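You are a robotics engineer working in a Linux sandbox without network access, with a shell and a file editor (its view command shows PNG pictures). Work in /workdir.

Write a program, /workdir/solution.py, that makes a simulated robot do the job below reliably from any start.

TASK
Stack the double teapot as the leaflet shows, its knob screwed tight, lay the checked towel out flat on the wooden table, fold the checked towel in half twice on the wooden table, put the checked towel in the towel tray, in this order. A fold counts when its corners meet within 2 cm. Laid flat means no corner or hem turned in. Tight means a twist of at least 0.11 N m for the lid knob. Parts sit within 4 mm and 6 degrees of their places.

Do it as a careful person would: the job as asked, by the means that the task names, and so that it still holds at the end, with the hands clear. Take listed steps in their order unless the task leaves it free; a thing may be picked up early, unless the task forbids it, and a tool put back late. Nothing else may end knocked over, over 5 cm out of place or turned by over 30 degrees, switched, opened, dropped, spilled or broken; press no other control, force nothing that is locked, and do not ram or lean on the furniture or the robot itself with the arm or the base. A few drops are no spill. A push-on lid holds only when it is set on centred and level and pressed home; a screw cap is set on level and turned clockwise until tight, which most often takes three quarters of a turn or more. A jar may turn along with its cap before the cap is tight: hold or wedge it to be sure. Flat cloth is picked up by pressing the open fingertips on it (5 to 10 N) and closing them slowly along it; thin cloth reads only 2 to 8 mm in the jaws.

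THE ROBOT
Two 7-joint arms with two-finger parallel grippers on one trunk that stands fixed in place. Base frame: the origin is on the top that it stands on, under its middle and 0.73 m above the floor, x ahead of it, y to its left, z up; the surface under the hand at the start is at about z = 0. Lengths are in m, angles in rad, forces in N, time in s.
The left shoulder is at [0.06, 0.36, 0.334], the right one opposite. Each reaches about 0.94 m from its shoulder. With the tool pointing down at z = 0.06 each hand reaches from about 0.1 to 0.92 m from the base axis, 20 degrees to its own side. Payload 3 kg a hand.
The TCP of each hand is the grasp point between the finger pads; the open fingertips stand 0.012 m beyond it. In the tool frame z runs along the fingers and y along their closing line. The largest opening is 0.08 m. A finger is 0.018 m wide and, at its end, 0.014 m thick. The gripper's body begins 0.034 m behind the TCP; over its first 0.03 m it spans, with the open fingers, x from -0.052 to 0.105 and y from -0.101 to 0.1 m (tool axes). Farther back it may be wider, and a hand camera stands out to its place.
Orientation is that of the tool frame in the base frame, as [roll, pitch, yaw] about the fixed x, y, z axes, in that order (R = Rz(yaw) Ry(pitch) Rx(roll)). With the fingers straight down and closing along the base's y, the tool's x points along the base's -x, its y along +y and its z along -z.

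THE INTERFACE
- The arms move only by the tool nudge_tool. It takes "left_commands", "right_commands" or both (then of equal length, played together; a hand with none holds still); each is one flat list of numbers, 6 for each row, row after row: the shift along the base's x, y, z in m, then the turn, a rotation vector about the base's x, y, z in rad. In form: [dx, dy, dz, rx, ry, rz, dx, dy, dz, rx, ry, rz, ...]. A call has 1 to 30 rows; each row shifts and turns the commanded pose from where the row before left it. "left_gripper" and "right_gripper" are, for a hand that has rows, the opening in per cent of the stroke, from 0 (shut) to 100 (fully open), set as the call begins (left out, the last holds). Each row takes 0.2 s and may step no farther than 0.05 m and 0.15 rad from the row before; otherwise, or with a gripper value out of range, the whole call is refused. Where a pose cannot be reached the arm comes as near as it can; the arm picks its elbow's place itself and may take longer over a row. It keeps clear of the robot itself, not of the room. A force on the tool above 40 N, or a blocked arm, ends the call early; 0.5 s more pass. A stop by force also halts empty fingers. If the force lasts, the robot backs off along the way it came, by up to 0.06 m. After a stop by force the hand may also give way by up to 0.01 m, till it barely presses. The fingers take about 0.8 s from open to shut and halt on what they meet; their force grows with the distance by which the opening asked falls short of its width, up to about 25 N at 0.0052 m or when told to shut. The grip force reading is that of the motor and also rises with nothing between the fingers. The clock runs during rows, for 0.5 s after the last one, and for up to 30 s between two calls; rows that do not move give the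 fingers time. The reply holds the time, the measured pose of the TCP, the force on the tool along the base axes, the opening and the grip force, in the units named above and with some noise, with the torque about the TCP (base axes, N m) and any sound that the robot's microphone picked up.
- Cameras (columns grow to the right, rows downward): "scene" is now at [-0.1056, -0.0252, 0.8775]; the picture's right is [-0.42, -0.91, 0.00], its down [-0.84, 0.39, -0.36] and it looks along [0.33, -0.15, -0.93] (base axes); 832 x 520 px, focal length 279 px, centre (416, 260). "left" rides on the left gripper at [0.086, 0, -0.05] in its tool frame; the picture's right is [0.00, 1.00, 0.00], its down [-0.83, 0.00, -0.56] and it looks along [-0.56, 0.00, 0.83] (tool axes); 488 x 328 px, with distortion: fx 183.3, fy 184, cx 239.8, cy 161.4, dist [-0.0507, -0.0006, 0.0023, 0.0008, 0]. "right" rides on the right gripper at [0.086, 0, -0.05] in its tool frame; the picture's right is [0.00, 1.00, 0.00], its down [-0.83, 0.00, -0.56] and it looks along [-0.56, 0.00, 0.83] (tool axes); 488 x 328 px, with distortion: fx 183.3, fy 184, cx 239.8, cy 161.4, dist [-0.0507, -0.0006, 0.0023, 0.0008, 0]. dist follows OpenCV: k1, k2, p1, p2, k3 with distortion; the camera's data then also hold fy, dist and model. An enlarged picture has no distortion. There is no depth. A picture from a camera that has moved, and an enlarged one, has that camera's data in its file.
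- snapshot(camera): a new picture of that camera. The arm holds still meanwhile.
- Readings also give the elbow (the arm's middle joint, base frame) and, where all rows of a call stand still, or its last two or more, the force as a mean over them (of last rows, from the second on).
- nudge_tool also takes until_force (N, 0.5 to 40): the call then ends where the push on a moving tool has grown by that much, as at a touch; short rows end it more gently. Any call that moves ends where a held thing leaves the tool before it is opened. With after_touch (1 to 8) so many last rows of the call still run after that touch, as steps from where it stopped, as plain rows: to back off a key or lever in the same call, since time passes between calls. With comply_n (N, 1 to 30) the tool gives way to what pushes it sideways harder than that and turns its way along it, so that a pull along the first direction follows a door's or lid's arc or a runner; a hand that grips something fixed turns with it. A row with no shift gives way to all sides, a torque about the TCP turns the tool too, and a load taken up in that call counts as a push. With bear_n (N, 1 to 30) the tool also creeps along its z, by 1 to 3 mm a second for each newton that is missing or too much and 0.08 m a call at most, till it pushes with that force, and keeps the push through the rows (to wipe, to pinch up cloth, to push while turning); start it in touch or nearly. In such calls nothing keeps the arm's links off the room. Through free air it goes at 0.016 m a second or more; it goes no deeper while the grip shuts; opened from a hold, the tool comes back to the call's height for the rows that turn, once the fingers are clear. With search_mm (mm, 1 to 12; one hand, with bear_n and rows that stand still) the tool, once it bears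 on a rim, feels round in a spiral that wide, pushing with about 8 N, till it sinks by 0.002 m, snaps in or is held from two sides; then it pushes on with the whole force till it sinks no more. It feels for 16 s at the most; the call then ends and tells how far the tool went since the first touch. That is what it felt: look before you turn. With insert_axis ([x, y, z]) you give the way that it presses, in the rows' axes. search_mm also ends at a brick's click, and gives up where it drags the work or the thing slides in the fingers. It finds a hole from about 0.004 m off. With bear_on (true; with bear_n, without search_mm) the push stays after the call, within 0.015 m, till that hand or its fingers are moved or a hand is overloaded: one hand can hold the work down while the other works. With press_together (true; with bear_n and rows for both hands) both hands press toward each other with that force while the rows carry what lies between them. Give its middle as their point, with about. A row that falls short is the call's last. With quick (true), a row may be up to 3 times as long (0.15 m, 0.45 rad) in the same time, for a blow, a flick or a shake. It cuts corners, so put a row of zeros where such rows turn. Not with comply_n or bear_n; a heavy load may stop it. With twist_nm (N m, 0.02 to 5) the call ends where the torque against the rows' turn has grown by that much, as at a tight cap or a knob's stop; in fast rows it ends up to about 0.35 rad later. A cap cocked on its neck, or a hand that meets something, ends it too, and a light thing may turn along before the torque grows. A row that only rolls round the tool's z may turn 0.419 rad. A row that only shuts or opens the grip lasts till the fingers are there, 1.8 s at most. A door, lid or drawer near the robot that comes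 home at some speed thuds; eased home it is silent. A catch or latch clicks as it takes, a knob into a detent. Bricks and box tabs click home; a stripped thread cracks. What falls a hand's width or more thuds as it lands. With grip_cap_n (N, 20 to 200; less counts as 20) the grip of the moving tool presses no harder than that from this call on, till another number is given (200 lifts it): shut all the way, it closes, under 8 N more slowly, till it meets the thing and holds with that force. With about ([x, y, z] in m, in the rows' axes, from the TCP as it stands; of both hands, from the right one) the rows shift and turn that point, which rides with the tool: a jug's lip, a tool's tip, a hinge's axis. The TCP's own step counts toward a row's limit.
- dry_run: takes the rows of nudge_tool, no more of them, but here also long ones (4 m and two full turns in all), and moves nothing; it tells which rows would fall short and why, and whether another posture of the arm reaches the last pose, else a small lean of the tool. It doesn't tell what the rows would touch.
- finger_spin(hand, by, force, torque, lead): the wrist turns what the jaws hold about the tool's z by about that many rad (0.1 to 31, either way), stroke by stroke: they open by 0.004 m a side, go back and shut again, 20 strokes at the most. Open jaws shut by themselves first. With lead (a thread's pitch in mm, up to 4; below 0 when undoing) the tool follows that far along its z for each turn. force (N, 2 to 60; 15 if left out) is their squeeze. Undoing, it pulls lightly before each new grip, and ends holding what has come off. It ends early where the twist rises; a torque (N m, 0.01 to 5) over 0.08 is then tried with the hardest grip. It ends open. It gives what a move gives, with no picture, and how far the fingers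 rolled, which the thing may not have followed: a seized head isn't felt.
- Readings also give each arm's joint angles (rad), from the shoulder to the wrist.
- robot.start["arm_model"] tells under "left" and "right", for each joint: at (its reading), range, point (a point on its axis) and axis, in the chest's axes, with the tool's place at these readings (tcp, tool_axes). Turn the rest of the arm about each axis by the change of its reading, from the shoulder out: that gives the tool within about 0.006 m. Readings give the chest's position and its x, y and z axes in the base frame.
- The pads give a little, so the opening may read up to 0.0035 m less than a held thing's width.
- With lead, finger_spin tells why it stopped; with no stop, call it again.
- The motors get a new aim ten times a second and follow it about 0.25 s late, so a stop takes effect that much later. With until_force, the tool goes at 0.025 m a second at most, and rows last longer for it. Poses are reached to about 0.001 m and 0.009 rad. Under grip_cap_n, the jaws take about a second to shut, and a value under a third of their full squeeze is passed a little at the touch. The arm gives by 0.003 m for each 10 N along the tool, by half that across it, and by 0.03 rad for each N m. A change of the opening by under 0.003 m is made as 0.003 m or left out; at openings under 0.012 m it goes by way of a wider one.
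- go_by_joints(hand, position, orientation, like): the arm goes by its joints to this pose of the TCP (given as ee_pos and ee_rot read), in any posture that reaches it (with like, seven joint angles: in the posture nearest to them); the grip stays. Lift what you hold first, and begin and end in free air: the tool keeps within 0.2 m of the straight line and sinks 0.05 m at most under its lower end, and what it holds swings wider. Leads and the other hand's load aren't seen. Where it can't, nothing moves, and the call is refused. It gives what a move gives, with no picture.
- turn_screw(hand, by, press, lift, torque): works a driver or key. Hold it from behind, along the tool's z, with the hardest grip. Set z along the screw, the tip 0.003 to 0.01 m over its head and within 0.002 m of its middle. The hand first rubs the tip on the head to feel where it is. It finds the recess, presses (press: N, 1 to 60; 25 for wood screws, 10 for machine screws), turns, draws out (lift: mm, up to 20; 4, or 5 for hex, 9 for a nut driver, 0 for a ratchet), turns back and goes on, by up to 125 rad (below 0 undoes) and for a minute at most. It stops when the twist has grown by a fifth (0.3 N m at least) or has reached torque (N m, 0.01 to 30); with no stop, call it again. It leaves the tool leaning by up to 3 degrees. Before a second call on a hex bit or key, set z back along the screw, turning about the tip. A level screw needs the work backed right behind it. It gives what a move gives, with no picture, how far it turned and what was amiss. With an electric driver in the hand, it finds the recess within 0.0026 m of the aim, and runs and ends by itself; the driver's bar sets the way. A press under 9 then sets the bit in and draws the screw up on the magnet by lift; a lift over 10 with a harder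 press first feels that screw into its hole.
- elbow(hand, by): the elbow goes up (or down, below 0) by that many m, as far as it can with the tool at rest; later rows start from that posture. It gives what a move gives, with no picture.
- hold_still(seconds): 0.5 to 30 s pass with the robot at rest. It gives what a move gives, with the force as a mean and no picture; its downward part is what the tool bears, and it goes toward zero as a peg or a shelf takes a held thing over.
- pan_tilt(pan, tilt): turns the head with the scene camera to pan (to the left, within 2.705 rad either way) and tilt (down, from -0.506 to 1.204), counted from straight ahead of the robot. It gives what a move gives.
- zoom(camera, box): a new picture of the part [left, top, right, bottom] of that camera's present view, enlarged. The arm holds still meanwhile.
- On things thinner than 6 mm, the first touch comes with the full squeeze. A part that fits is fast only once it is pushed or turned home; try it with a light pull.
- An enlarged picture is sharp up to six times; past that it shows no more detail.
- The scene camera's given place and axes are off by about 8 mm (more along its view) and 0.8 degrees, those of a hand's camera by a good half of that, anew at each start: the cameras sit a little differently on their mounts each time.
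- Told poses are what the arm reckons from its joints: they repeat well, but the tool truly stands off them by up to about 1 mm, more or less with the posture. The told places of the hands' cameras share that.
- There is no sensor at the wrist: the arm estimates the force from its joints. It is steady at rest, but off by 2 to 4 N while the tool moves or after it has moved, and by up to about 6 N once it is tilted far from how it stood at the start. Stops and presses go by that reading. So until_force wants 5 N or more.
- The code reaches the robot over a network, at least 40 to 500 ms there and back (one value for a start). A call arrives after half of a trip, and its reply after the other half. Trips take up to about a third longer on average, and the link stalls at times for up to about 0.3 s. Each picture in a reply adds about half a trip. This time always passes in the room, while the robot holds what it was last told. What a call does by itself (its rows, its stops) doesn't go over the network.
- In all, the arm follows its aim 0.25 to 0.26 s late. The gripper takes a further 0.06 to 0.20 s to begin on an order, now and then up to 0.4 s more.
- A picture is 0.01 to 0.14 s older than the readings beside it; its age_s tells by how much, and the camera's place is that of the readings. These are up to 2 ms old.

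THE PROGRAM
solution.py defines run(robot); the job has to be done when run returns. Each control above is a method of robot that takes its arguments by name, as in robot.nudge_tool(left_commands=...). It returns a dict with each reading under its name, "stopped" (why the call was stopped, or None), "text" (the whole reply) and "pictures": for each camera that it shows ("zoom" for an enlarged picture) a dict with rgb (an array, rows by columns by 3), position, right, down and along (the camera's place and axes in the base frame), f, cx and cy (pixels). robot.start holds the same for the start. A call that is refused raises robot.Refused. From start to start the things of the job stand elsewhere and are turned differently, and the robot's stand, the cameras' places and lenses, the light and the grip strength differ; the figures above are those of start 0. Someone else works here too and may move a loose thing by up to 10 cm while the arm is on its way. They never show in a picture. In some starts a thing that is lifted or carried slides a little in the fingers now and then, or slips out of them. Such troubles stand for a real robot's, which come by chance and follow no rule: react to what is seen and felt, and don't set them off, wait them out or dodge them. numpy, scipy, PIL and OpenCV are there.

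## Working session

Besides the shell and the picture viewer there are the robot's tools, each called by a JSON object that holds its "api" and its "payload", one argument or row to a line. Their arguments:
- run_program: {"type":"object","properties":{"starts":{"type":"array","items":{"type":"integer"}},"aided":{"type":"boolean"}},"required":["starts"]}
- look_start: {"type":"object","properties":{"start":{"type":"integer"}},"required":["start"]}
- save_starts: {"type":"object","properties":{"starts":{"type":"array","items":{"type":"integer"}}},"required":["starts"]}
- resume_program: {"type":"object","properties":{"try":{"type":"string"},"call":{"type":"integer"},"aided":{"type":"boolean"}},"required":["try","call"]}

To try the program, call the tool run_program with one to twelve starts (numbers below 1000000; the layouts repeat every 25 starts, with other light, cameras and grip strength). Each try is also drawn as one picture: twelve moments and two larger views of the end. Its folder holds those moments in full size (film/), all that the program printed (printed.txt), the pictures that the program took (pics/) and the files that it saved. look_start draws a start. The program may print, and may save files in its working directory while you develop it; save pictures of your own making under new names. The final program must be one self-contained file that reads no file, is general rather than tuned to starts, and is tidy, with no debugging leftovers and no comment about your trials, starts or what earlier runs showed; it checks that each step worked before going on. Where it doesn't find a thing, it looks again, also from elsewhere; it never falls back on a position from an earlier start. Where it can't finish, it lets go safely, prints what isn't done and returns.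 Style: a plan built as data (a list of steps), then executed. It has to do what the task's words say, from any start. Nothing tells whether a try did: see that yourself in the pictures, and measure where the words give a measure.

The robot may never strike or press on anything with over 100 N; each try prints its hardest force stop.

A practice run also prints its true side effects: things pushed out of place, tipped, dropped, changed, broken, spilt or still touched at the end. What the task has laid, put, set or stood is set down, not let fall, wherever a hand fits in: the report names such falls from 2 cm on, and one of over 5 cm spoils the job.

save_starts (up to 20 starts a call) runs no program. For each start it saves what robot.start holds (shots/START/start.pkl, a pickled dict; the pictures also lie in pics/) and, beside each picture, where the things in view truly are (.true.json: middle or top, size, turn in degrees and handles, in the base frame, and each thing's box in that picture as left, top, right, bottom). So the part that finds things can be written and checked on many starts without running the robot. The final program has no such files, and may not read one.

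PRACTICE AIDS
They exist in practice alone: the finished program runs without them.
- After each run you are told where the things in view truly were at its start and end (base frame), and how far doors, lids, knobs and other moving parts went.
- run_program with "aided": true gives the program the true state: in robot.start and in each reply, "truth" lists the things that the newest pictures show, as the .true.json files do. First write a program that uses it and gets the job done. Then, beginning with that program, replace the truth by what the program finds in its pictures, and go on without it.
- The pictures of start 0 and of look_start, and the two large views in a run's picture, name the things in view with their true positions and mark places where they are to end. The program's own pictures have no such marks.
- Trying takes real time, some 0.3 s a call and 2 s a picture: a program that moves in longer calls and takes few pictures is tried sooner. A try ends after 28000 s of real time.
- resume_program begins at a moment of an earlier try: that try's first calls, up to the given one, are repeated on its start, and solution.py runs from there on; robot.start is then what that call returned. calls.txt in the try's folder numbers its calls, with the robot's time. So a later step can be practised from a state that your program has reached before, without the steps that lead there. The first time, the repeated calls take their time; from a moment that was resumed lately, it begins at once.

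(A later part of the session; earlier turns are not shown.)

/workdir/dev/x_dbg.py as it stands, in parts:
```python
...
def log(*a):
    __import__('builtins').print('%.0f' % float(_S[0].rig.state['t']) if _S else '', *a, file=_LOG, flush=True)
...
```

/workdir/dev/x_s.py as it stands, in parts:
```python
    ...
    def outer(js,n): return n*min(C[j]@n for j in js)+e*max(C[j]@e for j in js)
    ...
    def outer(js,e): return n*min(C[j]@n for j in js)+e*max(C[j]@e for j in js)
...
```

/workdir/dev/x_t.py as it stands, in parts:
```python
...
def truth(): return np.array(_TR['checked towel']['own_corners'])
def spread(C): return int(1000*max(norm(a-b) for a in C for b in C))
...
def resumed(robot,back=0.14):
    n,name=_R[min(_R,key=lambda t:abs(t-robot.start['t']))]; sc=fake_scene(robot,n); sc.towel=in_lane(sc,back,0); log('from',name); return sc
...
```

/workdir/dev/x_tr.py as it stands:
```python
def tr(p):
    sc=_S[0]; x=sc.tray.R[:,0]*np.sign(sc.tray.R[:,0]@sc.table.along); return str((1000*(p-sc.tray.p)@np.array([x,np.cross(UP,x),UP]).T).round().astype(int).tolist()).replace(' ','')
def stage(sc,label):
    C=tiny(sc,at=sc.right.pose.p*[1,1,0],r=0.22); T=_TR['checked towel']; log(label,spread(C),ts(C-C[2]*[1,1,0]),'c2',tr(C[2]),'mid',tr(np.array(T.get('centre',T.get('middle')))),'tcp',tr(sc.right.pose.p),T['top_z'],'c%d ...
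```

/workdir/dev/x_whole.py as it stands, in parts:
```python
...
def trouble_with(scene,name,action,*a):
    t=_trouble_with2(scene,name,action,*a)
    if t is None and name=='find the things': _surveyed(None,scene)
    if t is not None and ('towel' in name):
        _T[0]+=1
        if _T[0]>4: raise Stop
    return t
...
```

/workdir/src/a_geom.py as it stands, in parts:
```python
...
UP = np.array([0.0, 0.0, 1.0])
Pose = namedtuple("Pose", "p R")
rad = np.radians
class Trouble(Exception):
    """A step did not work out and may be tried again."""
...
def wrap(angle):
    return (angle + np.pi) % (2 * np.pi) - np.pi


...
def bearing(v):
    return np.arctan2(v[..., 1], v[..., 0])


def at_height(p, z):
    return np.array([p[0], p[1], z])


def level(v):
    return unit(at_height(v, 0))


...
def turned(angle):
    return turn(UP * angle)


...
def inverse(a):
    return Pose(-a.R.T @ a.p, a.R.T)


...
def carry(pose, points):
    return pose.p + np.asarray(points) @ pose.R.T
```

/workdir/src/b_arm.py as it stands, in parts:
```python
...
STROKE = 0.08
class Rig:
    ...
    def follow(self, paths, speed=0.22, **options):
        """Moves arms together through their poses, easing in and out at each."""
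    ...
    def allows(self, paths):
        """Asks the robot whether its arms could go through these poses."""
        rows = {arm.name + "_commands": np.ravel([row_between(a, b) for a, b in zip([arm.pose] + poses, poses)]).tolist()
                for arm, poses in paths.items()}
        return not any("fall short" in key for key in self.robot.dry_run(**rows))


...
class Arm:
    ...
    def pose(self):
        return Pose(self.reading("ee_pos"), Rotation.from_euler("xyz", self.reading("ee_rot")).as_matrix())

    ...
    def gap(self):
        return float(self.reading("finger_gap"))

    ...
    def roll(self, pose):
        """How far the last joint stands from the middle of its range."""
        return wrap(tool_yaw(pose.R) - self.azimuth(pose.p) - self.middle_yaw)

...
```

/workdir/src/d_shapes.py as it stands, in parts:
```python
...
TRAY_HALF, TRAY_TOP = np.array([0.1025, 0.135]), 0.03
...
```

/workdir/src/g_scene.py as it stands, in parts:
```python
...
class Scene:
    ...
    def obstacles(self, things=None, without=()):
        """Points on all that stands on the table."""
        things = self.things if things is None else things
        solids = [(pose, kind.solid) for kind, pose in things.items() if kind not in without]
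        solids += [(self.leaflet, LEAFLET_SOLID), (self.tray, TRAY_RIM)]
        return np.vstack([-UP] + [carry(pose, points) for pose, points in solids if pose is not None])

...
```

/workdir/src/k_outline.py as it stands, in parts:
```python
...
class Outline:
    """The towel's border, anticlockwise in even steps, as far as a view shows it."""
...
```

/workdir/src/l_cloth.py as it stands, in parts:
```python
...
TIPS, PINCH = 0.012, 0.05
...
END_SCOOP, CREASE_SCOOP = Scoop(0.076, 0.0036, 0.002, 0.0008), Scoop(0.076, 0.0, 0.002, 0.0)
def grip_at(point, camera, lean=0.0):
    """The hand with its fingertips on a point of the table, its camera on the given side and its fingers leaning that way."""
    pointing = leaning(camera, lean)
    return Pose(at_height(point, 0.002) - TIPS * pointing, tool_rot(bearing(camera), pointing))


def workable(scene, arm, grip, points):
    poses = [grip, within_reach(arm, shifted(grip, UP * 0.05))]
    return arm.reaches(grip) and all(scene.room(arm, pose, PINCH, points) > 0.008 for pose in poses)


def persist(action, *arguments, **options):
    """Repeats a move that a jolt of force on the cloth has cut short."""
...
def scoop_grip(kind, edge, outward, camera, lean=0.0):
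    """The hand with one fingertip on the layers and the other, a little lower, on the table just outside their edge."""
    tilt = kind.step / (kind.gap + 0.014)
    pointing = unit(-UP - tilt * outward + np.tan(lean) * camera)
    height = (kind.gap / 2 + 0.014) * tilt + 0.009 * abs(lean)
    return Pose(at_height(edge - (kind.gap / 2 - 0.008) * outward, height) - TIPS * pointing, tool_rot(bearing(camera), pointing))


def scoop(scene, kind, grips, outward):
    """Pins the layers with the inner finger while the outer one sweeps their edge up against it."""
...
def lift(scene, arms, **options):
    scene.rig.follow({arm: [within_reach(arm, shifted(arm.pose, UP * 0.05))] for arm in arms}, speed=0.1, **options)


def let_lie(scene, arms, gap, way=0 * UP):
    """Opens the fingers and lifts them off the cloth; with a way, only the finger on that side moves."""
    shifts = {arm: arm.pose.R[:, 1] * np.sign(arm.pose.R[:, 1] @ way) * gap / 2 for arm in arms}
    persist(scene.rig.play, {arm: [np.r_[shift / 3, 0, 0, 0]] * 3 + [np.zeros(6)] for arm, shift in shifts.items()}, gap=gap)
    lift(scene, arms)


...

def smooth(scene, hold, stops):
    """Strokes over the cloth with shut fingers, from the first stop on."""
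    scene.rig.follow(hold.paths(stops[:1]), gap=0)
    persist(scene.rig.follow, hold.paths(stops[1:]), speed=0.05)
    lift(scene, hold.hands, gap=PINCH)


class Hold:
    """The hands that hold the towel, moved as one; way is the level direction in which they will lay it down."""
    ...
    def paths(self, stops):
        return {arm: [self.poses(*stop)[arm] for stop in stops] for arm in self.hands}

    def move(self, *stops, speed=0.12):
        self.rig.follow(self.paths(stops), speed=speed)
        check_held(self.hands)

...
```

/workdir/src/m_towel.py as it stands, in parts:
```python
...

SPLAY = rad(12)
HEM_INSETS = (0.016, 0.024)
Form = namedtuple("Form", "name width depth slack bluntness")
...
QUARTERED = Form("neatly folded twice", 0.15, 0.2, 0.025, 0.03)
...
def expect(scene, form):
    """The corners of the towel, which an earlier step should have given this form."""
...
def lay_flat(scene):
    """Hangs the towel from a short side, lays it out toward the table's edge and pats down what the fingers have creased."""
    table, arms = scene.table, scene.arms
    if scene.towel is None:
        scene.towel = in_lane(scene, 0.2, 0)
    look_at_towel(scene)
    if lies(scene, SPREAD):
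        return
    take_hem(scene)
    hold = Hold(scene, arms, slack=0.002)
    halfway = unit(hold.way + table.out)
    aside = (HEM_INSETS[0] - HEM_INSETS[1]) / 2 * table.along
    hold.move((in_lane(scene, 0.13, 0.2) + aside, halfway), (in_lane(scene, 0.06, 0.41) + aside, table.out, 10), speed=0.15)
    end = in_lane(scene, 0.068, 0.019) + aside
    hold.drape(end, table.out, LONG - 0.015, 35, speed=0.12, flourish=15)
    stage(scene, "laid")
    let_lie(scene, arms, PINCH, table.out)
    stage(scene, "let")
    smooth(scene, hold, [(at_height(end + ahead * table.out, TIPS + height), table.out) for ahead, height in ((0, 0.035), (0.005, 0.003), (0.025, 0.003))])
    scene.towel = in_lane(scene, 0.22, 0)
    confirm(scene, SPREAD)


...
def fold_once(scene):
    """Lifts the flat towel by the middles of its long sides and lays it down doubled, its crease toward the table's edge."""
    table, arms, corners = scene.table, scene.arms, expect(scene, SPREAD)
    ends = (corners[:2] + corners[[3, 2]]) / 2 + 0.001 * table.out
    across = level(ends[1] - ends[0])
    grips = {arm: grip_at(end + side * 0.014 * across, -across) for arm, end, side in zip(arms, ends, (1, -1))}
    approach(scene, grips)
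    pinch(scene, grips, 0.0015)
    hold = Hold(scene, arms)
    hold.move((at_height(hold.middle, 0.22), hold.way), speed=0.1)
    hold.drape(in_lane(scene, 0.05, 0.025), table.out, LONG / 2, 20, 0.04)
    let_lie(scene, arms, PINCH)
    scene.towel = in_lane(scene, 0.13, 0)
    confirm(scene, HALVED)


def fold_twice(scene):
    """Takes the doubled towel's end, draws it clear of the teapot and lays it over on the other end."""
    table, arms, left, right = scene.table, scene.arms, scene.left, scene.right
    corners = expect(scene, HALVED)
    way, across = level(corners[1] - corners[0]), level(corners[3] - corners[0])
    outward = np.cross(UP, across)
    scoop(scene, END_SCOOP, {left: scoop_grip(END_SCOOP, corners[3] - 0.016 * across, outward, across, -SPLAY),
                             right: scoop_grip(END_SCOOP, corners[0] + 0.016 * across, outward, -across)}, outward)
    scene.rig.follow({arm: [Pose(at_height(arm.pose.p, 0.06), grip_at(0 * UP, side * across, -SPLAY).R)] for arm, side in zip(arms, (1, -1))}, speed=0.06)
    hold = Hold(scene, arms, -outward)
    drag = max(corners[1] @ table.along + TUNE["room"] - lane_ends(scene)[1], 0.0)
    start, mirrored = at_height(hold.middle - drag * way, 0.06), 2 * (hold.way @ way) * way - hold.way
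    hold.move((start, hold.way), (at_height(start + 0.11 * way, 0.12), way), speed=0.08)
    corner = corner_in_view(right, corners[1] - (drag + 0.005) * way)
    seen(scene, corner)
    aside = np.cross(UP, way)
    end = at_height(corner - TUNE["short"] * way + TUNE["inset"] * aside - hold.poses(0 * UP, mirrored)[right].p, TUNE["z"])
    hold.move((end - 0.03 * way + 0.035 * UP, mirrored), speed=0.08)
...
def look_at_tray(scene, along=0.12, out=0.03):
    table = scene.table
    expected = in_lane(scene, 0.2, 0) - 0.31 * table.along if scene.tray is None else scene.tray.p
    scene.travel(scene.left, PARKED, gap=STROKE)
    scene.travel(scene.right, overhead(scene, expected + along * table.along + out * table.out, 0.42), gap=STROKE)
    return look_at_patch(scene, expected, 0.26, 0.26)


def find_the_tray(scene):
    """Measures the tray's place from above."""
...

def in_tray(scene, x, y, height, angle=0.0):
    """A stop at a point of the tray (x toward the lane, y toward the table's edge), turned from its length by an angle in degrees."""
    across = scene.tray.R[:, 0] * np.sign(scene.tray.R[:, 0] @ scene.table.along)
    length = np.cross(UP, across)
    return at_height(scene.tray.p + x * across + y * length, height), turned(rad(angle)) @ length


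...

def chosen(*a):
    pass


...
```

```bash
cd /workdir && python - <<'E'
import re
s=open('src/m_towel.py').read()
a=s.index('def in_tray('); b=s.index('def chosen(')
s=s[:a]+'''def in_tray(scene, ahead, aside, height):
    """A stop on the way across the tray, away from the lane; ahead and aside (toward the robot) count from the tray's middle."""
    way = -scene.tray.R[:, 0] * np.sign(scene.tray.R[:, 0] @ scene.table.along)
    return at_height(scene.tray.p + ahead * way + aside * np.cross(UP, way), height), way


def put_in_tray(scene):
    """Takes the folded towel by its first crease, swings it round its open end and draws it over the rim with that end trailing."""
    arm, corners, points = scene.right, expect(scene, QUARTERED), scene.obstacles()
    middle, outward = corners.mean(0), level(corners[2] + corners[3] - corners[0] - corners[1])
    aside = np.cross(UP, outward)
    crease = scene.outline.points[np.abs((scene.outline.points - middle) @ aside) < 0.01]
    crease = middle + outward * ((crease - middle) @ outward).max()
    find_the_tray(scene)
    grips = [scoop_grip(CREASE_SCOOP, crease, outward, camera) for camera in (aside, -aside)]
    scoop(scene, CREASE_SCOOP, {arm: min(grips, key=lambda grip: abs(arm.roll(grip) + rad(25)) + 9 * (not workable(scene, arm, grip, points)))}, outward)
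    stage(scene, "scooped")
    hold = Hold(scene, [arm], outward)
    tail = hold.middle - 0.11 * outward
    for ahead, aside in itertools.product((0.05, 0.04, 0.03, 0.02), (0.015, 0.03, 0.045, 0.0)):
        stops = [in_tray(scene, along, aside, height) for along, height in ((-0.17, 0.06), (-0.1, 0.11), (ahead - 0.04, 0.1), (ahead, 0.03))]
        swings = np.linspace(0, wrap(bearing(stops[0][0] - tail) - bearing(outward)), 4)[1:]
        stops = [(at_height(tail + 0.11 * turned(angle) @ outward, 0.035), turned(0.75 * angle) @ outward) for angle in swings] + stops
        if scene.rig.allows(hold.paths(stops)):
            break
    hold.move(*stops[:-2], speed=0.05)
    stage(scene, "up")
    hold.move(*stops[-2:], speed=0.05)
    stage(scene, "in %.2f %.3f" % (ahead, aside))
    let_lie(scene, [arm], 0.03)
    stage(scene, "let")
    smooth(scene, hold, [in_tray(scene, along, aside, height) for along, height in ((ahead - 0.035, 0.085), (ahead - 0.035, TIPS + 0.026), (ahead, TIPS + 0.026))], STROKE)
    scene.towel = scene.tray.p
    scene.outline = Outline(look_at_tray(scene), scene.tray.p, 0.2)
    stage(scene, "free")
    if (np.abs(carry(inverse(scene.tray), scene.outline.points)[:, :2]) > TRAY_HALF + 0.025).any():
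        raise Trouble("the towel is not wholly in the tray")


'''+s[b:]
s=s.replace('''((0, 0.035), (0.005, 0.003), (0.025, 0.003))])''','''((0, 0.035), (0.005, 0.003), (0.025, 0.003))], 0)''')
open('src/m_towel.py','w').write(s)
s=open('src/l_cloth.py').read()
s=s.replace('''def smooth(scene, hold, stops):
    """Strokes over the cloth with shut fingers, from the first stop on."""
    scene.rig.follow(hold.paths(stops[:1]), gap=0)
    persist(scene.rig.follow, hold.paths(stops[1:]), speed=0.05)
    lift(scene, hold.hands, gap=PINCH)
''','''def smooth(scene, hold, stops, gap):
    """Strokes over the cloth with shut fingers, from the first stop on; at the last one they spread to the gap."""
    scene.rig.follow(hold.paths(stops[:1]), gap=0)
    persist(scene.rig.follow, hold.paths(stops[1:]), speed=0.05)
    if gap:
        persist(scene.rig.play, {arm: [np.zeros(6)] for arm in hold.hands}, gap=gap)
    lift(scene, hold.hands, gap=max(gap, PINCH))
''')
open('src/l_cloth.py','w').write(s)
E
cat > dev/x_e.py <<'E'
def run(robot):
    sc=resumed(robot); trouble_with(sc,'put',put_in_tray)
E
./mx dev/x_whole.py dev/x_tr.py; grep -n "TRAY_HALF\|TRAY_RIM" src/*.py | head
```

```text
src/d_shapes.py:82:TRAY_HALF, TRAY_TOP = np.array([0.1025, 0.135]), 0.03
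src/d_shapes.py:83:TRAY_RIM = np.vstack([np.linspace(a, b, 25) for a, b in itertools.combinations(box([*-TRAY_HALF, TRAY_TOP], [*TRAY_HALF, TRAY_TOP])[::2], 2)
src/f_table.py:52:    if np.abs(np.sort(size) - 2 * TRAY_HALF).max() > 0.025:
src/g_scene.py:36:        solids += [(self.leaflet, LEAFLET_SOLID), (self.tray, TRAY_RIM)]
src/m_towel.py:15:    return last - 0.41 if scene.tray is None else (carry(scene.tray, TRAY_RIM) @ along).max(), last
src/m_towel.py:235:    if (np.abs(carry(inverse(scene.tray), scene.outline.points)[:, :2]) > TRAY_HALF + 0.025).any():
```

{"api": "resume_program", "payload": {
  "try": "100_start31",
  "call": 299,
  "aided": true
}}

```text
start 31: the program ran to its end; ended at 637 s after 52 calls; force stops 0; side effects: none; picture: runs/111_start31/film.png
truly, at the start (base frame, m): enamel kettle middle [0.559, -0.315, 0.06], turned 45.0 degrees; enamel teapot middle [0.746, -0.462, 0.045], turned 141.0 degrees; tea strainer middle [0.779, -0.324, 0.038], turned -160.0 degrees; teapot lid middle [0.716, -0.271, 0.03], turned 135.0 degrees; knob collar middle [0.638, -0.092, 0.004], turned 46.0 degrees; lid knob middle [0.743, -0.208, 0.01], turned -8.0 degrees; checked towel middle [0.325, -0.135, 0.01], its own corners [[0.512, -0.127, 0.001], [0.317, 0.065, 0.001], [0.323, -0.143, 0.013], [0.317, -0.34, 0.002]], 60% lying open; wooden table top [0.265, -0.251, 0.0], turned 135.0 degrees; towel tray top [0.171, 0.154, 0.004], turned 120.0 degrees; teapot leaflet middle [0.456, -0.608, 0.133], turned 137.0 degrees; drying board middle [0.622, -0.339, 0.005], turned 135.0 degrees
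truly, at the end (base frame, m): enamel kettle middle [0.559, -0.316, 0.06], turned 45.0 degrees; enamel teapot middle [0.562, -0.316, 0.142], turned 36.0 degrees; tea strainer middle [0.558, -0.319, 0.167], turned -12.0 degrees; teapot lid middle [0.557, -0.319, 0.207], turned 43.0 degrees; knob collar middle [0.557, -0.319, 0.213], turned -66.0 degrees; lid knob middle [0.557, -0.319, 0.227], turned -128.0 degrees; checked towel middle [0.173, 0.125, 0.014], its own corners [[0.269, 0.095, 0.052], [0.273, 0.102, 0.039], [0.274, 0.098, 0.043], [0.266, 0.094, 0.035]], 24% lying open; wooden table top [0.265, -0.251, 0.0], turned 135.0 degrees; towel tray top [0.171, 0.154, 0.004], turned 120.0 degrees; towel tray middle [0.171, 0.154, 0.015], turned 120.0 degrees
```

```bash
cd /workdir && cat runs/111*/log.txt; C=2 dev/last 2 1 111
```

```text
559 from 100:31:299
562   see 0.0307 [141 201 151 210] mis 8 c3 F2 13 [[1,-1,11],[2,1,10],[2,-4,1],[-5,5,1]] z33
596   scoop r 4.6 (F5 z3.5)
596 spine 13 [[-4,1,11],[-1,4,12],[0,0,1],[-8,9,1]] c2 [372,27,1] mid [287,107,9] tcp [283,164,25] 0.057 c26
596 scooped 13 [[-4,1,11],[-1,4,12],[0,0,1],[-8,9,1]] c2 [372,27,1] mid [287,107,9] tcp [283,164,25] 0.057 c27
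611 up 12 [[-1,-4,7],[-5,1,8],[0,0,2],[-10,-7,1]] c2 [193,61,2] mid [130,-17,50] tcp [99,-15,110] 0.141 c39
616 in 0.03 0.015 17 [[-1,-6,52],[-4,2,39],[0,0,43],[-3,-8,35]] c2 [97,56,43] mid [27,-18,17] tcp [-30,-15,30] 0.06 c41
621 let 17 [[-1,-6,52],[-4,2,39],[0,0,43],[-3,-8,35]] c2 [97,56,43] mid [25,-19,14] tcp [-29,-15,80] 0.054 c44
636 free 17 [[-1,-6,52],[-4,2,39],[0,0,43],[-3,-8,35]] c2 [97,56,43] mid [25,-19,14] tcp [114,33,419] 0.054 c52
```

View /workdir/pics/m0.png

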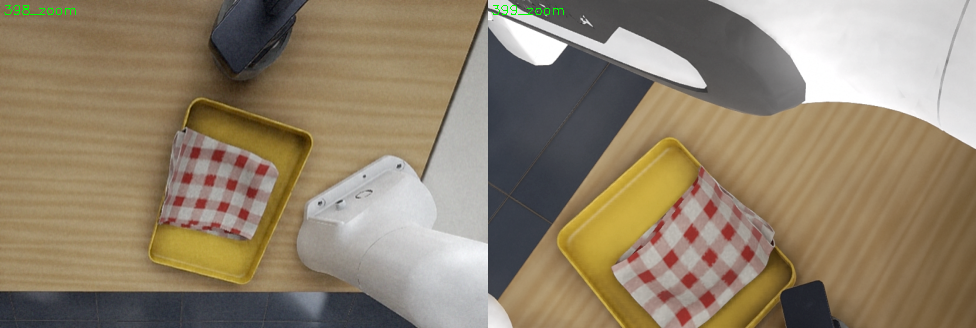

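```bash
cd /workdir && python - <<'E'
s=open('src/m_towel.py').read()
s=s.replace("(0.015, 0.03, 0.045, 0.0)):","(0.015, 0.03, 0.042, 0.054, 0.0)):").replace("(ahead - 0.04, 0.1), (ahead, 0.03)","(0.02, 0.11), (ahead, 0.03)")
s=s.replace("SPLAY = rad(12)\n","")
s=s.replace("outward, across, -SPLAY),","outward, across, -rad(12)),")
s=s.replace("""    scene.rig.follow({arm: [Pose(at_height(arm.pose.p, 0.06), grip_at(0 * UP, side * across, -SPLAY).R)] for arm, side in zip(arms, (1, -1))}, speed=0.06)
""","""    leans = {left: grip_at(0 * UP, across, -rad(21)).R, right: grip_at(0 * UP, -across).R}
    scene.rig.follow({arm: [Pose(at_height(arm.pose.p, 0.06), R)] for arm, R in leans.items()}, speed=0.06)
""")
s=s.replace("/ 2 + 0.001 * table.out\n","/ 2 - np.outer((0.001, 0.0035), table.out)\n")
open('src/m_towel.py','w').write(s)
E
cat > dev/x_tr.py <<'E'
def tr(p):
    sc=_S[0]; x=sc.tray.R[:,0]*np.sign(sc.tray.R[:,0]@sc.table.along); return str((1000*(p-sc.tray.p)@np.array([x,np.cross(UP,x),UP]).T).round().astype(int).tolist()).replace(' ','')
_stage0=stage
def stage(sc,label):
    _stage0(sc,label)
    if sc.tray is not None and 'checked towel' in _TR and label.split()[0] in ('scooped','up','in','put','free'):
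        C=truth(); log(' ',label,spread(C),*(('c2',tr(C[2])) if label in('free',) else ()),*(('t%.0f'%(1000*_TR['checked towel']['top_z']),) if label=='put' else ()))
E
python - <<'E'
s=open('/workdir/src/m_towel.py').read()
s=s.replace('''    let_lie(scene, [arm], 0.03)
    stage(scene, "let")''','''    let_lie(scene, [arm], 0.03)
    stage(scene, "put")''')
open('/workdir/src/m_towel.py','w').write(s)
E
: > dev/x_e.py; ./mx dev/x_whole.py dev/x_tr.py
```

```text
(no output)
```

{"api": "run_program", "payload": {
  "starts": [100,101,102,103,104,105,109,110,112,116,118,119],
  "aided": true
}}

```text
start 100: the program ran to its end; ended at 505 s after 311 calls; force stops 0; side effects: none; picture: runs/112_start100/film.png
truly, at the start (base frame, m): enamel kettle middle [0.559, -0.315, 0.06], turned 45.0 degrees; enamel teapot middle [0.643, -0.446, 0.05], turned 45.0 degrees; tea strainer middle [0.757, -0.478, 0.028], turned 127.0 degrees; teapot lid middle [0.852, -0.378, 0.02], turned 0.0 degrees; knob collar middle [0.612, -0.112, 0.004], turned 166.0 degrees; lid knob middle [0.751, -0.333, 0.02], turned -158.0 degrees; checked towel middle [0.356, -0.076, 0.01], its own corners [[0.54, -0.034, 0.001], [0.321, 0.109, 0.019], [0.355, -0.083, 0.014], [0.387, -0.279, 0.002]], 59% lying open; wooden table top [0.265, -0.251, 0.0], turned 135.0 degrees; towel tray top [0.182, 0.142, 0.004], turned 123.0 degrees; teapot leaflet middle [0.471, -0.629, 0.133], turned 139.0 degrees; drying board middle [0.622, -0.339, 0.005], turned 135.0 degrees
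truly, at the end (base frame, m): enamel kettle middle [0.559, -0.315, 0.06], turned 45.0 degrees; enamel teapot middle [0.561, -0.314, 0.142], turned 46.0 degrees; tea strainer middle [0.558, -0.316, 0.167], turned 132.0 degrees; teapot lid middle [0.557, -0.316, 0.207], turned -101.0 degrees; knob collar middle [0.558, -0.316, 0.213], turned 44.0 degrees; lid knob middle [0.557, -0.316, 0.227], turned 94.0 degrees; checked towel middle [0.367, -0.089, 0.001], its own corners [[0.42, 0.154, 0.001], [0.125, -0.101, 0.001], [0.31, -0.326, 0.001], [0.607, -0.064, 0.001]], 100% lying open; wooden table top [0.265, -0.251, 0.0], turned 135.0 degrees; towel tray top [0.182, 0.142, 0.004], turned 123.0 degrees

start 101: the program ran to its end; ended at 542 s after 338 calls; force stops 1, the hardest at 40 N; side effects: none; picture: runs/112_start101/film.png
truly, at the start (base frame, m): enamel kettle middle [0.594, -0.351, 0.06], turned 45.0 degrees; enamel teapot middle [0.713, -0.506, 0.05], turned -25.0 degrees; tea strainer middle [0.798, -0.398, 0.038], turned -105.0 degrees; teapot lid middle [0.673, -0.174, 0.03], turned -22.0 degrees; knob collar middle [0.882, -0.442, 0.004], turned 75.0 degrees; lid knob middle [0.779, -0.221, 0.01], turned 25.0 degrees; checked towel middle [0.381, -0.181, 0.01], its own corners [[0.566, -0.15, 0.001], [0.346, 0.016, 0.001], [0.379, -0.189, 0.013], [0.4, -0.386, 0.002]], 60% lying open; wooden table top [0.301, -0.286, 0.0], turned 135.0 degrees; towel tray top [0.246, 0.097, 0.004], turned 139.0 degrees; teapot leaflet middle [0.485, -0.632, 0.133], turned 126.0 degrees; drying board middle [0.658, -0.375, 0.005], turned 135.0 degrees
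truly, at the end (base frame, m): enamel kettle middle [0.594, -0.351, 0.06], turned 45.0 degrees; enamel teapot middle [0.595, -0.349, 0.142], turned 45.0 degrees; tea strainer middle [0.59, -0.353, 0.167], turned -29.0 degrees; teapot lid middle [0.591, -0.353, 0.207], turned -134.0 degrees; knob collar middle [0.591, -0.353, 0.213], turned -34.0 degrees; lid knob middle [0.591, -0.353, 0.227], turned -109.0 degrees; checked towel middle [0.468, -0.082, 0.003], its own corners [[0.292, -0.03, 0.001], [0.3, -0.039, 0.004], [0.498, -0.253, 0.002], [0.498, -0.241, 0.001]], 51% lying open; wooden table top [0.301, -0.286, 0.0], turned 135.0 degrees; towel tray top [0.242, 0.106, 0.004], turned 138.0 degrees

start 102: the program ran to its end; ended at 206 s after 114 calls; force stops 0; side effects: none; picture: runs/112_start102/film.png
truly, at the start (base frame, m): enamel kettle middle [0.396, -0.524, 0.06], turned 0.0 degrees; enamel teapot middle [0.365, -0.676, 0.05], turned 0.0 degrees; tea strainer middle [0.519, -0.755, 0.032], turned 6.0 degrees; teapot lid middle [0.598, -0.668, 0.026], turned 81.0 degrees; knob collar middle [0.569, -0.51, 0.014], turned -161.0 degrees; lid knob middle [0.58, -0.424, 0.01], turned 43.0 degrees; checked towel middle [0.437, -0.214, 0.01], its own corners [[0.56, -0.355, 0.001], [0.588, -0.083, 0.001], [0.429, -0.217, 0.013], [0.272, -0.336, 0.002]], 59% lying open; wooden table top [0.21, -0.265, 0.0], turned 90.0 degrees; towel tray top [0.352, 0.113, 0.004], turned 65.0 degrees; drying board middle [0.425, -0.586, 0.005], turned 90.0 degrees; teapot leaflet middle [0.091, -0.705, 0.133], turned 93.0 degrees; towel tray middle [0.352, 0.113, 0.015], turned 65.0 degrees
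truly, at the end (base frame, m): enamel kettle middle [0.396, -0.524, 0.06], turned 0.0 degrees; enamel teapot middle [0.398, -0.523, 0.142], turned 0.0 degrees; teapot lid middle [0.394, -0.524, 0.207], turned 77.0 degrees; knob collar middle [0.351, -0.797, 0.004], turned -82.0 degrees; lid knob middle [0.58, -0.424, 0.01], turned 43.0 degrees; checked towel middle [0.437, -0.214, 0.01], its own corners [[0.56, -0.355, 0.001], [0.588, -0.083, 0.001], [0.429, -0.217, 0.013], [0.272, -0.336, 0.002]], 59% lying open; wooden table top [0.21, -0.265, 0.0], turned 90.0 degrees; towel tray top [0.352, 0.113, 0.004], turned 65.0 degrees; teapot leaflet middle [0.091, -0.705, 0.133], turned 93.0 degrees; drying board middle [0.425, -0.586, 0.005], turned 90.0 degrees

start 103: the program ran to its end; ended at 62 s after 40 calls; force stops 0; side effects: none; picture: runs/112_start103/film.png
truly, at the start (base frame, m): enamel kettle middle [0.605, -0.349, 0.06], turned 44.0 degrees; enamel teapot middle [0.751, -0.553, 0.04], turned -140.0 degrees; tea strainer middle [0.862, -0.429, 0.028], turned 155.0 degrees; teapot lid middle [0.804, -0.262, 0.026], turned -2.0 degrees; knob collar middle [0.852, -0.325, 0.011], turned -171.0 degrees; lid knob middle [0.54, -0.245, 0.01], turned -37.0 degrees; checked towel middle [0.377, -0.12, 0.01], its own corners [[0.563, -0.093, 0.001], [0.346, 0.078, 0.001], [0.375, -0.127, 0.012], [0.392, -0.325, 0.002]], 60% lying open; wooden table top [0.301, -0.286, 0.0], turned 135.0 degrees; towel tray top [0.204, 0.082, 0.004], turned 136.0 degrees; teapot leaflet middle [0.462, -0.656, 0.133], turned 127.0 degrees
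truly, at the end (base frame, m): enamel kettle middle [0.605, -0.349, 0.06], turned 44.0 degrees; enamel teapot middle [0.751, -0.553, 0.04], turned -140.0 degrees; tea strainer middle [0.862, -0.429, 0.028], turned 155.0 degrees; teapot lid middle [0.804, -0.262, 0.026], turned -2.0 degrees; knob collar middle [0.852, -0.325, 0.011], turned -171.0 degrees; lid knob middle [0.54, -0.245, 0.01], turned -37.0 degrees; checked towel middle [0.377, -0.12, 0.01], its own corners [[0.563, -0.093, 0.001], [0.346, 0.078, 0.001], [0.375, -0.127, 0.012], [0.392, -0.325, 0.002]], 60% lying open; wooden table top [0.301, -0.286, 0.0], turned 135.0 degrees; towel tray top [0.204, 0.082, 0.004], turned 136.0 degrees; drying board middle [0.669, -0.374, 0.005], turned 134.0 degrees

start 104: the program ran to its end; ended at 502 s after 352 calls; force stops 0; side effects: none; picture: runs/112_start104/film.png
truly, at the start (base frame, m): enamel kettle middle [0.577, -0.32, 0.06], turned 46.0 degrees; enamel teapot middle [0.664, -0.449, 0.05], turned 46.0 degrees; tea strainer middle [0.853, -0.41, 0.026], turned 29.0 degrees; teapot lid middle [0.734, -0.272, 0.03], turned 136.0 degrees; knob collar middle [0.445, -0.237, 0.004], turned 134.0 degrees; lid knob middle [0.782, -0.232, 0.01], turned -175.0 degrees; checked towel middle [0.381, -0.027, 0.01], its own corners [[0.568, -0.008, 0.001], [0.358, 0.173, 0.001], [0.378, -0.034, 0.013], [0.386, -0.232, 0.002]], 60% lying open; wooden table top [0.265, -0.251, 0.0], turned 135.0 degrees; towel tray top [0.193, 0.149, 0.004], turned 146.0 degrees; teapot leaflet middle [0.469, -0.655, 0.133], turned 119.0 degrees; drying board middle [0.641, -0.342, 0.005], turned 136.0 degrees
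truly, at the end (base frame, m): enamel kettle middle [0.578, -0.32, 0.06], turned 46.0 degrees; enamel teapot middle [0.58, -0.317, 0.142], turned 43.0 degrees; tea strainer middle [0.577, -0.32, 0.167], turned -44.0 degrees; teapot lid middle [0.577, -0.32, 0.207], turned 36.0 degrees; knob collar middle [0.576, -0.321, 0.213], turned 2.0 degrees; lid knob middle [0.577, -0.32, 0.227], turned 60.0 degrees; checked towel middle [0.161, 0.151, 0.013], its own corners [[0.259, 0.179, 0.011], [0.276, 0.174, 0.005], [0.28, 0.152, 0.005], [0.269, 0.142, 0.006]], 25% lying open; wooden table top [0.265, -0.251, 0.0], turned 135.0 degrees; towel tray top [0.188, 0.152, 0.004], turned 146.0 degrees; towel tray middle [0.188, 0.152, 0.015], turned 146.0 degrees

start 105: the program ran to its end; ended at 485 s after 298 calls; force stops 0; side effects: none; picture: runs/112_start105/film.png
truly, at the start (base frame, m): enamel kettle middle [0.559, -0.315, 0.06], turned 45.0 degrees; enamel teapot middle [0.733, -0.476, 0.045], turned 49.0 degrees; tea strainer middle [0.85, -0.352, 0.032], turned -153.0 degrees; teapot lid middle [0.762, -0.23, 0.026], turned 89.0 degrees; knob collar middle [0.516, -0.124, 0.004], turned 52.0 degrees; lid knob middle [0.677, -0.117, 0.01], turned -78.0 degrees; checked towel middle [0.387, -0.03, 0.01], its own corners [[0.573, -0.005, 0.001], [0.36, 0.169, 0.001], [0.385, -0.038, 0.012], [0.399, -0.235, 0.002]], 60% lying open; wooden table top [0.265, -0.251, 0.0], turned 135.0 degrees; towel tray top [0.156, 0.129, 0.004], turned 133.0 degrees; teapot leaflet middle [0.49, -0.661, 0.133], turned 138.0 degrees; drying board middle [0.622, -0.339, 0.005], turned 135.0 degrees
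truly, at the end (base frame, m): enamel kettle middle [0.559, -0.315, 0.06], turned 45.0 degrees; enamel teapot middle [0.559, -0.315, 0.142], turned 44.0 degrees; tea strainer middle [0.557, -0.317, 0.167], turned 177.0 degrees; teapot lid middle [0.556, -0.317, 0.207], turned -5.0 degrees; knob collar middle [0.556, -0.317, 0.213], turned -43.0 degrees; lid knob middle [0.556, -0.317, 0.227], turned 154.0 degrees; checked towel middle [0.122, 0.139, 0.013], its own corners [[0.196, 0.092, 0.015], [0.23, 0.167, 0.005], [0.233, 0.144, 0.006], [0.223, 0.144, 0.005]], 23% lying open; wooden table top [0.265, -0.251, 0.0], turned 135.0 degrees; towel tray top [0.152, 0.133, 0.004], turned 133.0 degrees; towel tray middle [0.152, 0.133, 0.015], turned 133.0 degrees

start 109: the program ran to its end; ended at 531 s after 333 calls; force stops 0; side effects: none; picture: runs/112_start109/film.png
truly, at the start (base frame, m): enamel kettle middle [0.523, -0.28, 0.06], turned 45.0 degrees; enamel teapot middle [0.608, -0.411, 0.05], turned 45.0 degrees; tea strainer middle [0.743, -0.435, 0.028], turned 123.0 degrees; teapot lid middle [0.653, -0.172, 0.03], turned -129.0 degrees; knob collar middle [0.801, -0.359, 0.004], turned 76.0 degrees; lid knob middle [0.719, -0.314, 0.02], turned 67.0 degrees; checked towel middle [0.354, -0.063, 0.01], its own corners [[0.539, -0.028, 0.001], [0.317, 0.134, 0.001], [0.353, -0.07, 0.013], [0.375, -0.267, 0.002]], 59% lying open; wooden table top [0.23, -0.216, 0.0], turned 135.0 degrees; towel tray top [0.164, 0.176, 0.004], turned 123.0 degrees; teapot leaflet middle [0.409, -0.563, 0.133], turned 140.0 degrees; drying board middle [0.587, -0.304, 0.005], turned 135.0 degrees
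truly, at the end (base frame, m): enamel kettle middle [0.524, -0.28, 0.06], turned 45.0 degrees; enamel teapot middle [0.524, -0.278, 0.142], turned 45.0 degrees; tea strainer middle [0.52, -0.28, 0.167], turned 20.0 degrees; teapot lid middle [0.519, -0.281, 0.207], turned 94.0 degrees; knob collar middle [0.52, -0.28, 0.213], turned -20.0 degrees; lid knob middle [0.519, -0.281, 0.227], turned -51.0 degrees; checked towel middle [0.159, 0.179, 0.011], its own corners [[0.27, 0.164, 0.015], [0.276, 0.156, 0.009], [0.268, 0.132, 0.005], [0.258, 0.134, 0.005]], 26% lying open; wooden table top [0.23, -0.216, 0.0], turned 135.0 degrees; towel tray top [0.164, 0.176, 0.004], turned 123.0 degrees; towel tray middle [0.164, 0.176, 0.015], turned 123.0 degrees

start 110: the program ran to its end; ended at 254 s after 164 calls; force stops 0; side effects: none; picture: runs/112_start110/film.png
truly, at the start (base frame, m): enamel kettle middle [0.372, -0.518, 0.06], turned 0.0 degrees; enamel teapot middle [0.339, -0.67, 0.05], turned 0.0 degrees; tea strainer middle [0.419, -0.772, 0.028], turned -91.0 degrees; teapot lid middle [0.502, -0.679, 0.03], turned 175.0 degrees; knob collar middle [0.549, -0.342, 0.004], turned -88.0 degrees; lid knob middle [0.525, -0.57, 0.02], turned -174.0 degrees; checked towel middle [0.348, -0.243, 0.01], its own corners [[0.512, -0.335, 0.001], [0.447, -0.069, 0.001], [0.344, -0.247, 0.013], [0.234, -0.414, 0.002]], 60% lying open; wooden table top [0.21, -0.265, 0.0], turned 90.0 degrees; towel tray top [0.362, 0.058, 0.004], turned 86.0 degrees; drying board middle [0.4, -0.58, 0.005], turned 90.0 degrees
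truly, at the end (base frame, m): enamel kettle middle [0.372, -0.518, 0.06], turned 0.0 degrees; enamel teapot middle [0.375, -0.517, 0.142], turned 1.0 degrees; tea strainer middle [0.372, -0.518, 0.167], turned -75.0 degrees; teapot lid middle [0.372, -0.519, 0.207], turned 175.0 degrees; knob collar middle [0.372, -0.519, 0.213], turned -94.0 degrees; lid knob middle [0.525, -0.57, 0.02], turned -174.0 degrees; checked towel middle [0.348, -0.243, 0.01], its own corners [[0.512, -0.335, 0.001], [0.447, -0.069, 0.001], [0.344, -0.247, 0.013], [0.234, -0.414, 0.002]], 60% lying open; wooden table top [0.21, -0.265, 0.0], turned 90.0 degrees; towel tray top [0.362, 0.058, 0.004], turned 86.0 degrees; drying board middle [0.4, -0.58, 0.005], turned 90.0 degrees; teapot leaflet middle [0.109, -0.71, 0.133], turned 86.0 degrees

start 112: the program ran to its end; ended at 507 s after 324 calls; force stops 0; side effects: none; picture: runs/112_start112/film.png
truly, at the start (base frame, m): enamel kettle middle [0.558, -0.316, 0.06], turned 45.0 degrees; enamel teapot middle [0.698, -0.502, 0.046], turned -126.0 degrees; tea strainer middle [0.82, -0.277, 0.032], turned 147.0 degrees; teapot lid middle [0.857, -0.382, 0.02], turned -89.0 degrees; knob collar middle [0.572, -0.047, 0.004], turned 131.0 degrees; lid knob middle [0.718, -0.18, 0.01], turned -179.0 degrees; checked towel middle [0.315, -0.086, 0.01], its own corners [[0.502, -0.074, 0.001], [0.3, 0.113, 0.001], [0.312, -0.094, 0.013], [0.313, -0.292, 0.002]], 59% lying open; wooden table top [0.265, -0.251, 0.0], turned 135.0 degrees; towel tray top [0.144, 0.168, 0.004], turned 121.0 degrees; drying board middle [0.622, -0.339, 0.005], turned 135.0 degrees; teapot leaflet middle [0.463, -0.617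, 0.133], turned 135.0 degrees
truly, at the end (base frame, m): enamel kettle middle [0.559, -0.315, 0.06], turned 45.0 degrees; enamel teapot middle [0.56, -0.313, 0.142], turned 43.0 degrees; tea strainer middle [0.557, -0.317, 0.167], turned -53.0 degrees; teapot lid middle [0.557, -0.317, 0.207], turned 150.0 degrees; knob collar middle [0.557, -0.317, 0.213], turned -34.0 degrees; lid knob middle [0.557, -0.317, 0.227], turned 41.0 degrees; checked towel middle [0.089, 0.142, 0.012], its own corners [[0.155, 0.084, 0.02], [0.184, 0.112, 0.031], [0.194, 0.095, 0.005], [0.182, 0.092, 0.006]], 24% lying open; wooden table top [0.265, -0.251, 0.0], turned 135.0 degrees; towel tray top [0.144, 0.168, 0.004], turned 121.0 degrees; towel tray middle [0.144, 0.168, 0.015], turned 121.0 degrees

start 116: the program ran to its end; ended at 433 s after 233 calls; force stops 0; side effects: none; picture: runs/112_start116/film.png
truly, at the start (base frame, m): enamel kettle middle [0.374, -0.542, 0.06], turned -178.0 degrees; enamel teapot middle [0.339, -0.753, 0.045], turned -178.0 degrees; tea strainer middle [0.583, -0.676, 0.028], turned -101.0 degrees; teapot lid middle [0.507, -0.758, 0.02], turned 105.0 degrees; knob collar middle [0.566, -0.451, 0.011], turned 56.0 degrees; lid knob middle [0.457, -0.407, 0.01], turned -93.0 degrees; checked towel middle [0.42, -0.221, 0.01], its own corners [[0.557, -0.348, 0.001], [0.556, -0.075, 0.001], [0.413, -0.224, 0.013], [0.269, -0.36, 0.002]], 59% lying open; wooden table top [0.21, -0.265, 0.0], turned 90.0 degrees; towel tray top [0.418, 0.11, 0.004], turned 99.0 degrees; teapot leaflet middle [0.104, -0.727, 0.133], turned 90.0 degrees; towel tray middle [0.418, 0.11, 0.015], turned 99.0 degrees
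truly, at the end (base frame, m): enamel kettle middle [0.375, -0.542, 0.06], turned -179.0 degrees; enamel teapot middle [0.372, -0.542, 0.142], turned 179.0 degrees; tea strainer middle [0.376, -0.542, 0.167], turned -105.0 degrees; teapot lid middle [0.375, -0.542, 0.207], turned 12.0 degrees; knob collar middle [0.375, -0.541, 0.213], turned -80.0 degrees; lid knob middle [0.375, -0.542, 0.227], turned 131.0 degrees; checked towel middle [0.417, -0.194, 0.009], its own corners [[0.581, -0.252, 0.001], [0.553, -0.08, 0.001], [0.402, -0.208, 0.015], [0.319, -0.374, 0.002]], 55% lying open; wooden table top [0.21, -0.265, 0.0], turned 90.0 degrees; towel tray top [0.418, 0.11, 0.004], turned 99.0 degrees; drying board middle [0.4, -0.58, 0.005], turned 90.0 degrees; towel tray middle [0.418, 0.11, 0.015], turned 99.0 degrees

start 118: the program ran to its end; ended at 66 s after 48 calls; force stops 0; side effects: none; picture: runs/112_start118/film.png
truly, at the start (base frame, m): enamel kettle middle [0.581, -0.327, 0.06], turned 43.0 degrees; enamel teapot middle [0.721, -0.509, 0.046], turned 53.0 degrees; tea strainer middle [0.894, -0.39, 0.026], turned -139.0 degrees; teapot lid middle [0.791, -0.29, 0.03], turned 123.0 degrees; knob collar middle [0.739, -0.226, 0.014], turned -129.0 degrees; lid knob middle [0.657, -0.149, 0.02], turned 137.0 degrees; checked towel middle [0.37, -0.15, 0.01], its own corners [[0.557, -0.157, 0.001], [0.377, 0.05, 0.001], [0.367, -0.157, 0.013], [0.346, -0.354, 0.002]], 59% lying open; wooden table top [0.265, -0.251, 0.0], turned 135.0 degrees; towel tray top [0.134, 0.155, 0.004], turned 132.0 degrees; drying board middle [0.645, -0.353, 0.005], turned 133.0 degrees; teapot leaflet middle [0.49, -0.67, 0.133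], turned 124.0 degrees
truly, at the end (base frame, m): enamel kettle middle [0.581, -0.327, 0.06], turned 43.0 degrees; enamel teapot middle [0.721, -0.509, 0.046], turned 53.0 degrees; tea strainer middle [0.894, -0.39, 0.026], turned -139.0 degrees; teapot lid middle [0.791, -0.29, 0.03], turned 123.0 degrees; knob collar middle [0.739, -0.226, 0.014], turned -129.0 degrees; lid knob middle [0.657, -0.149, 0.02], turned 137.0 degrees; checked towel middle [0.37, -0.15, 0.01], its own corners [[0.557, -0.157, 0.001], [0.377, 0.05, 0.001], [0.367, -0.157, 0.013], [0.346, -0.354, 0.002]], 59% lying open; wooden table top [0.265, -0.251, 0.0], turned 135.0 degrees; towel tray top [0.134, 0.155, 0.004], turned 132.0 degrees; drying board middle [0.645, -0.353, 0.005], turned 133.0 degrees

start 119: the program ran to its end; ended at 515 s after 319 calls; force stops 1, the hardest at 40 N; side effects: check towel is still touched; picture: runs/112_start119/film.png
truly, at the start (base frame, m): enamel kettle middle [0.598, -0.35, 0.06], turned 46.0 degrees; enamel teapot middle [0.751, -0.515, 0.047], turned -179.0 degrees; tea strainer middle [0.875, -0.355, 0.038], turned -76.0 degrees; teapot lid middle [0.755, -0.302, 0.03], turned 136.0 degrees; knob collar middle [0.527, -0.145, 0.004], turned 67.0 degrees; lid knob middle [0.586, -0.122, 0.01], turned 48.0 degrees; checked towel middle [0.331, -0.089, 0.01], its own corners [[0.519, -0.092, 0.001], [0.334, 0.111, 0.001], [0.328, -0.097, 0.013], [0.313, -0.294, 0.002]], 59% lying open; wooden table top [0.265, -0.251, 0.0], turned 135.0 degrees; towel tray top [0.151, 0.179, 0.004], turned 141.0 degrees; drying board middle [0.663, -0.372, 0.005], turned 136.0 degrees; teapot leaflet middle [0.48, -0.653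, 0.133], turned 128.0 degrees
truly, at the end (base frame, m): enamel kettle middle [0.599, -0.35, 0.06], turned 46.0 degrees; enamel teapot middle [0.602, -0.349, 0.142], turned 44.0 degrees; tea strainer middle [0.599, -0.353, 0.167], turned 68.0 degrees; teapot lid middle [0.598, -0.354, 0.207], turned 25.0 degrees; knob collar middle [0.598, -0.354, 0.213], turned -65.0 degrees; lid knob middle [0.598, -0.354, 0.227], turned -80.0 degrees; checked towel middle [0.107, 0.162, 0.012], its own corners [[0.213, 0.157, 0.018], [0.212, 0.171, 0.019], [0.225, 0.164, 0.006], [0.214, 0.165, 0.005]], 24% lying open; wooden table top [0.265, -0.251, 0.0], turned 135.0 degrees; towel tray top [0.143, 0.184, 0.004], turned 140.0 degrees; towel tray middle [0.143, 0.184, 0.015], turned 140.0 degrees
```

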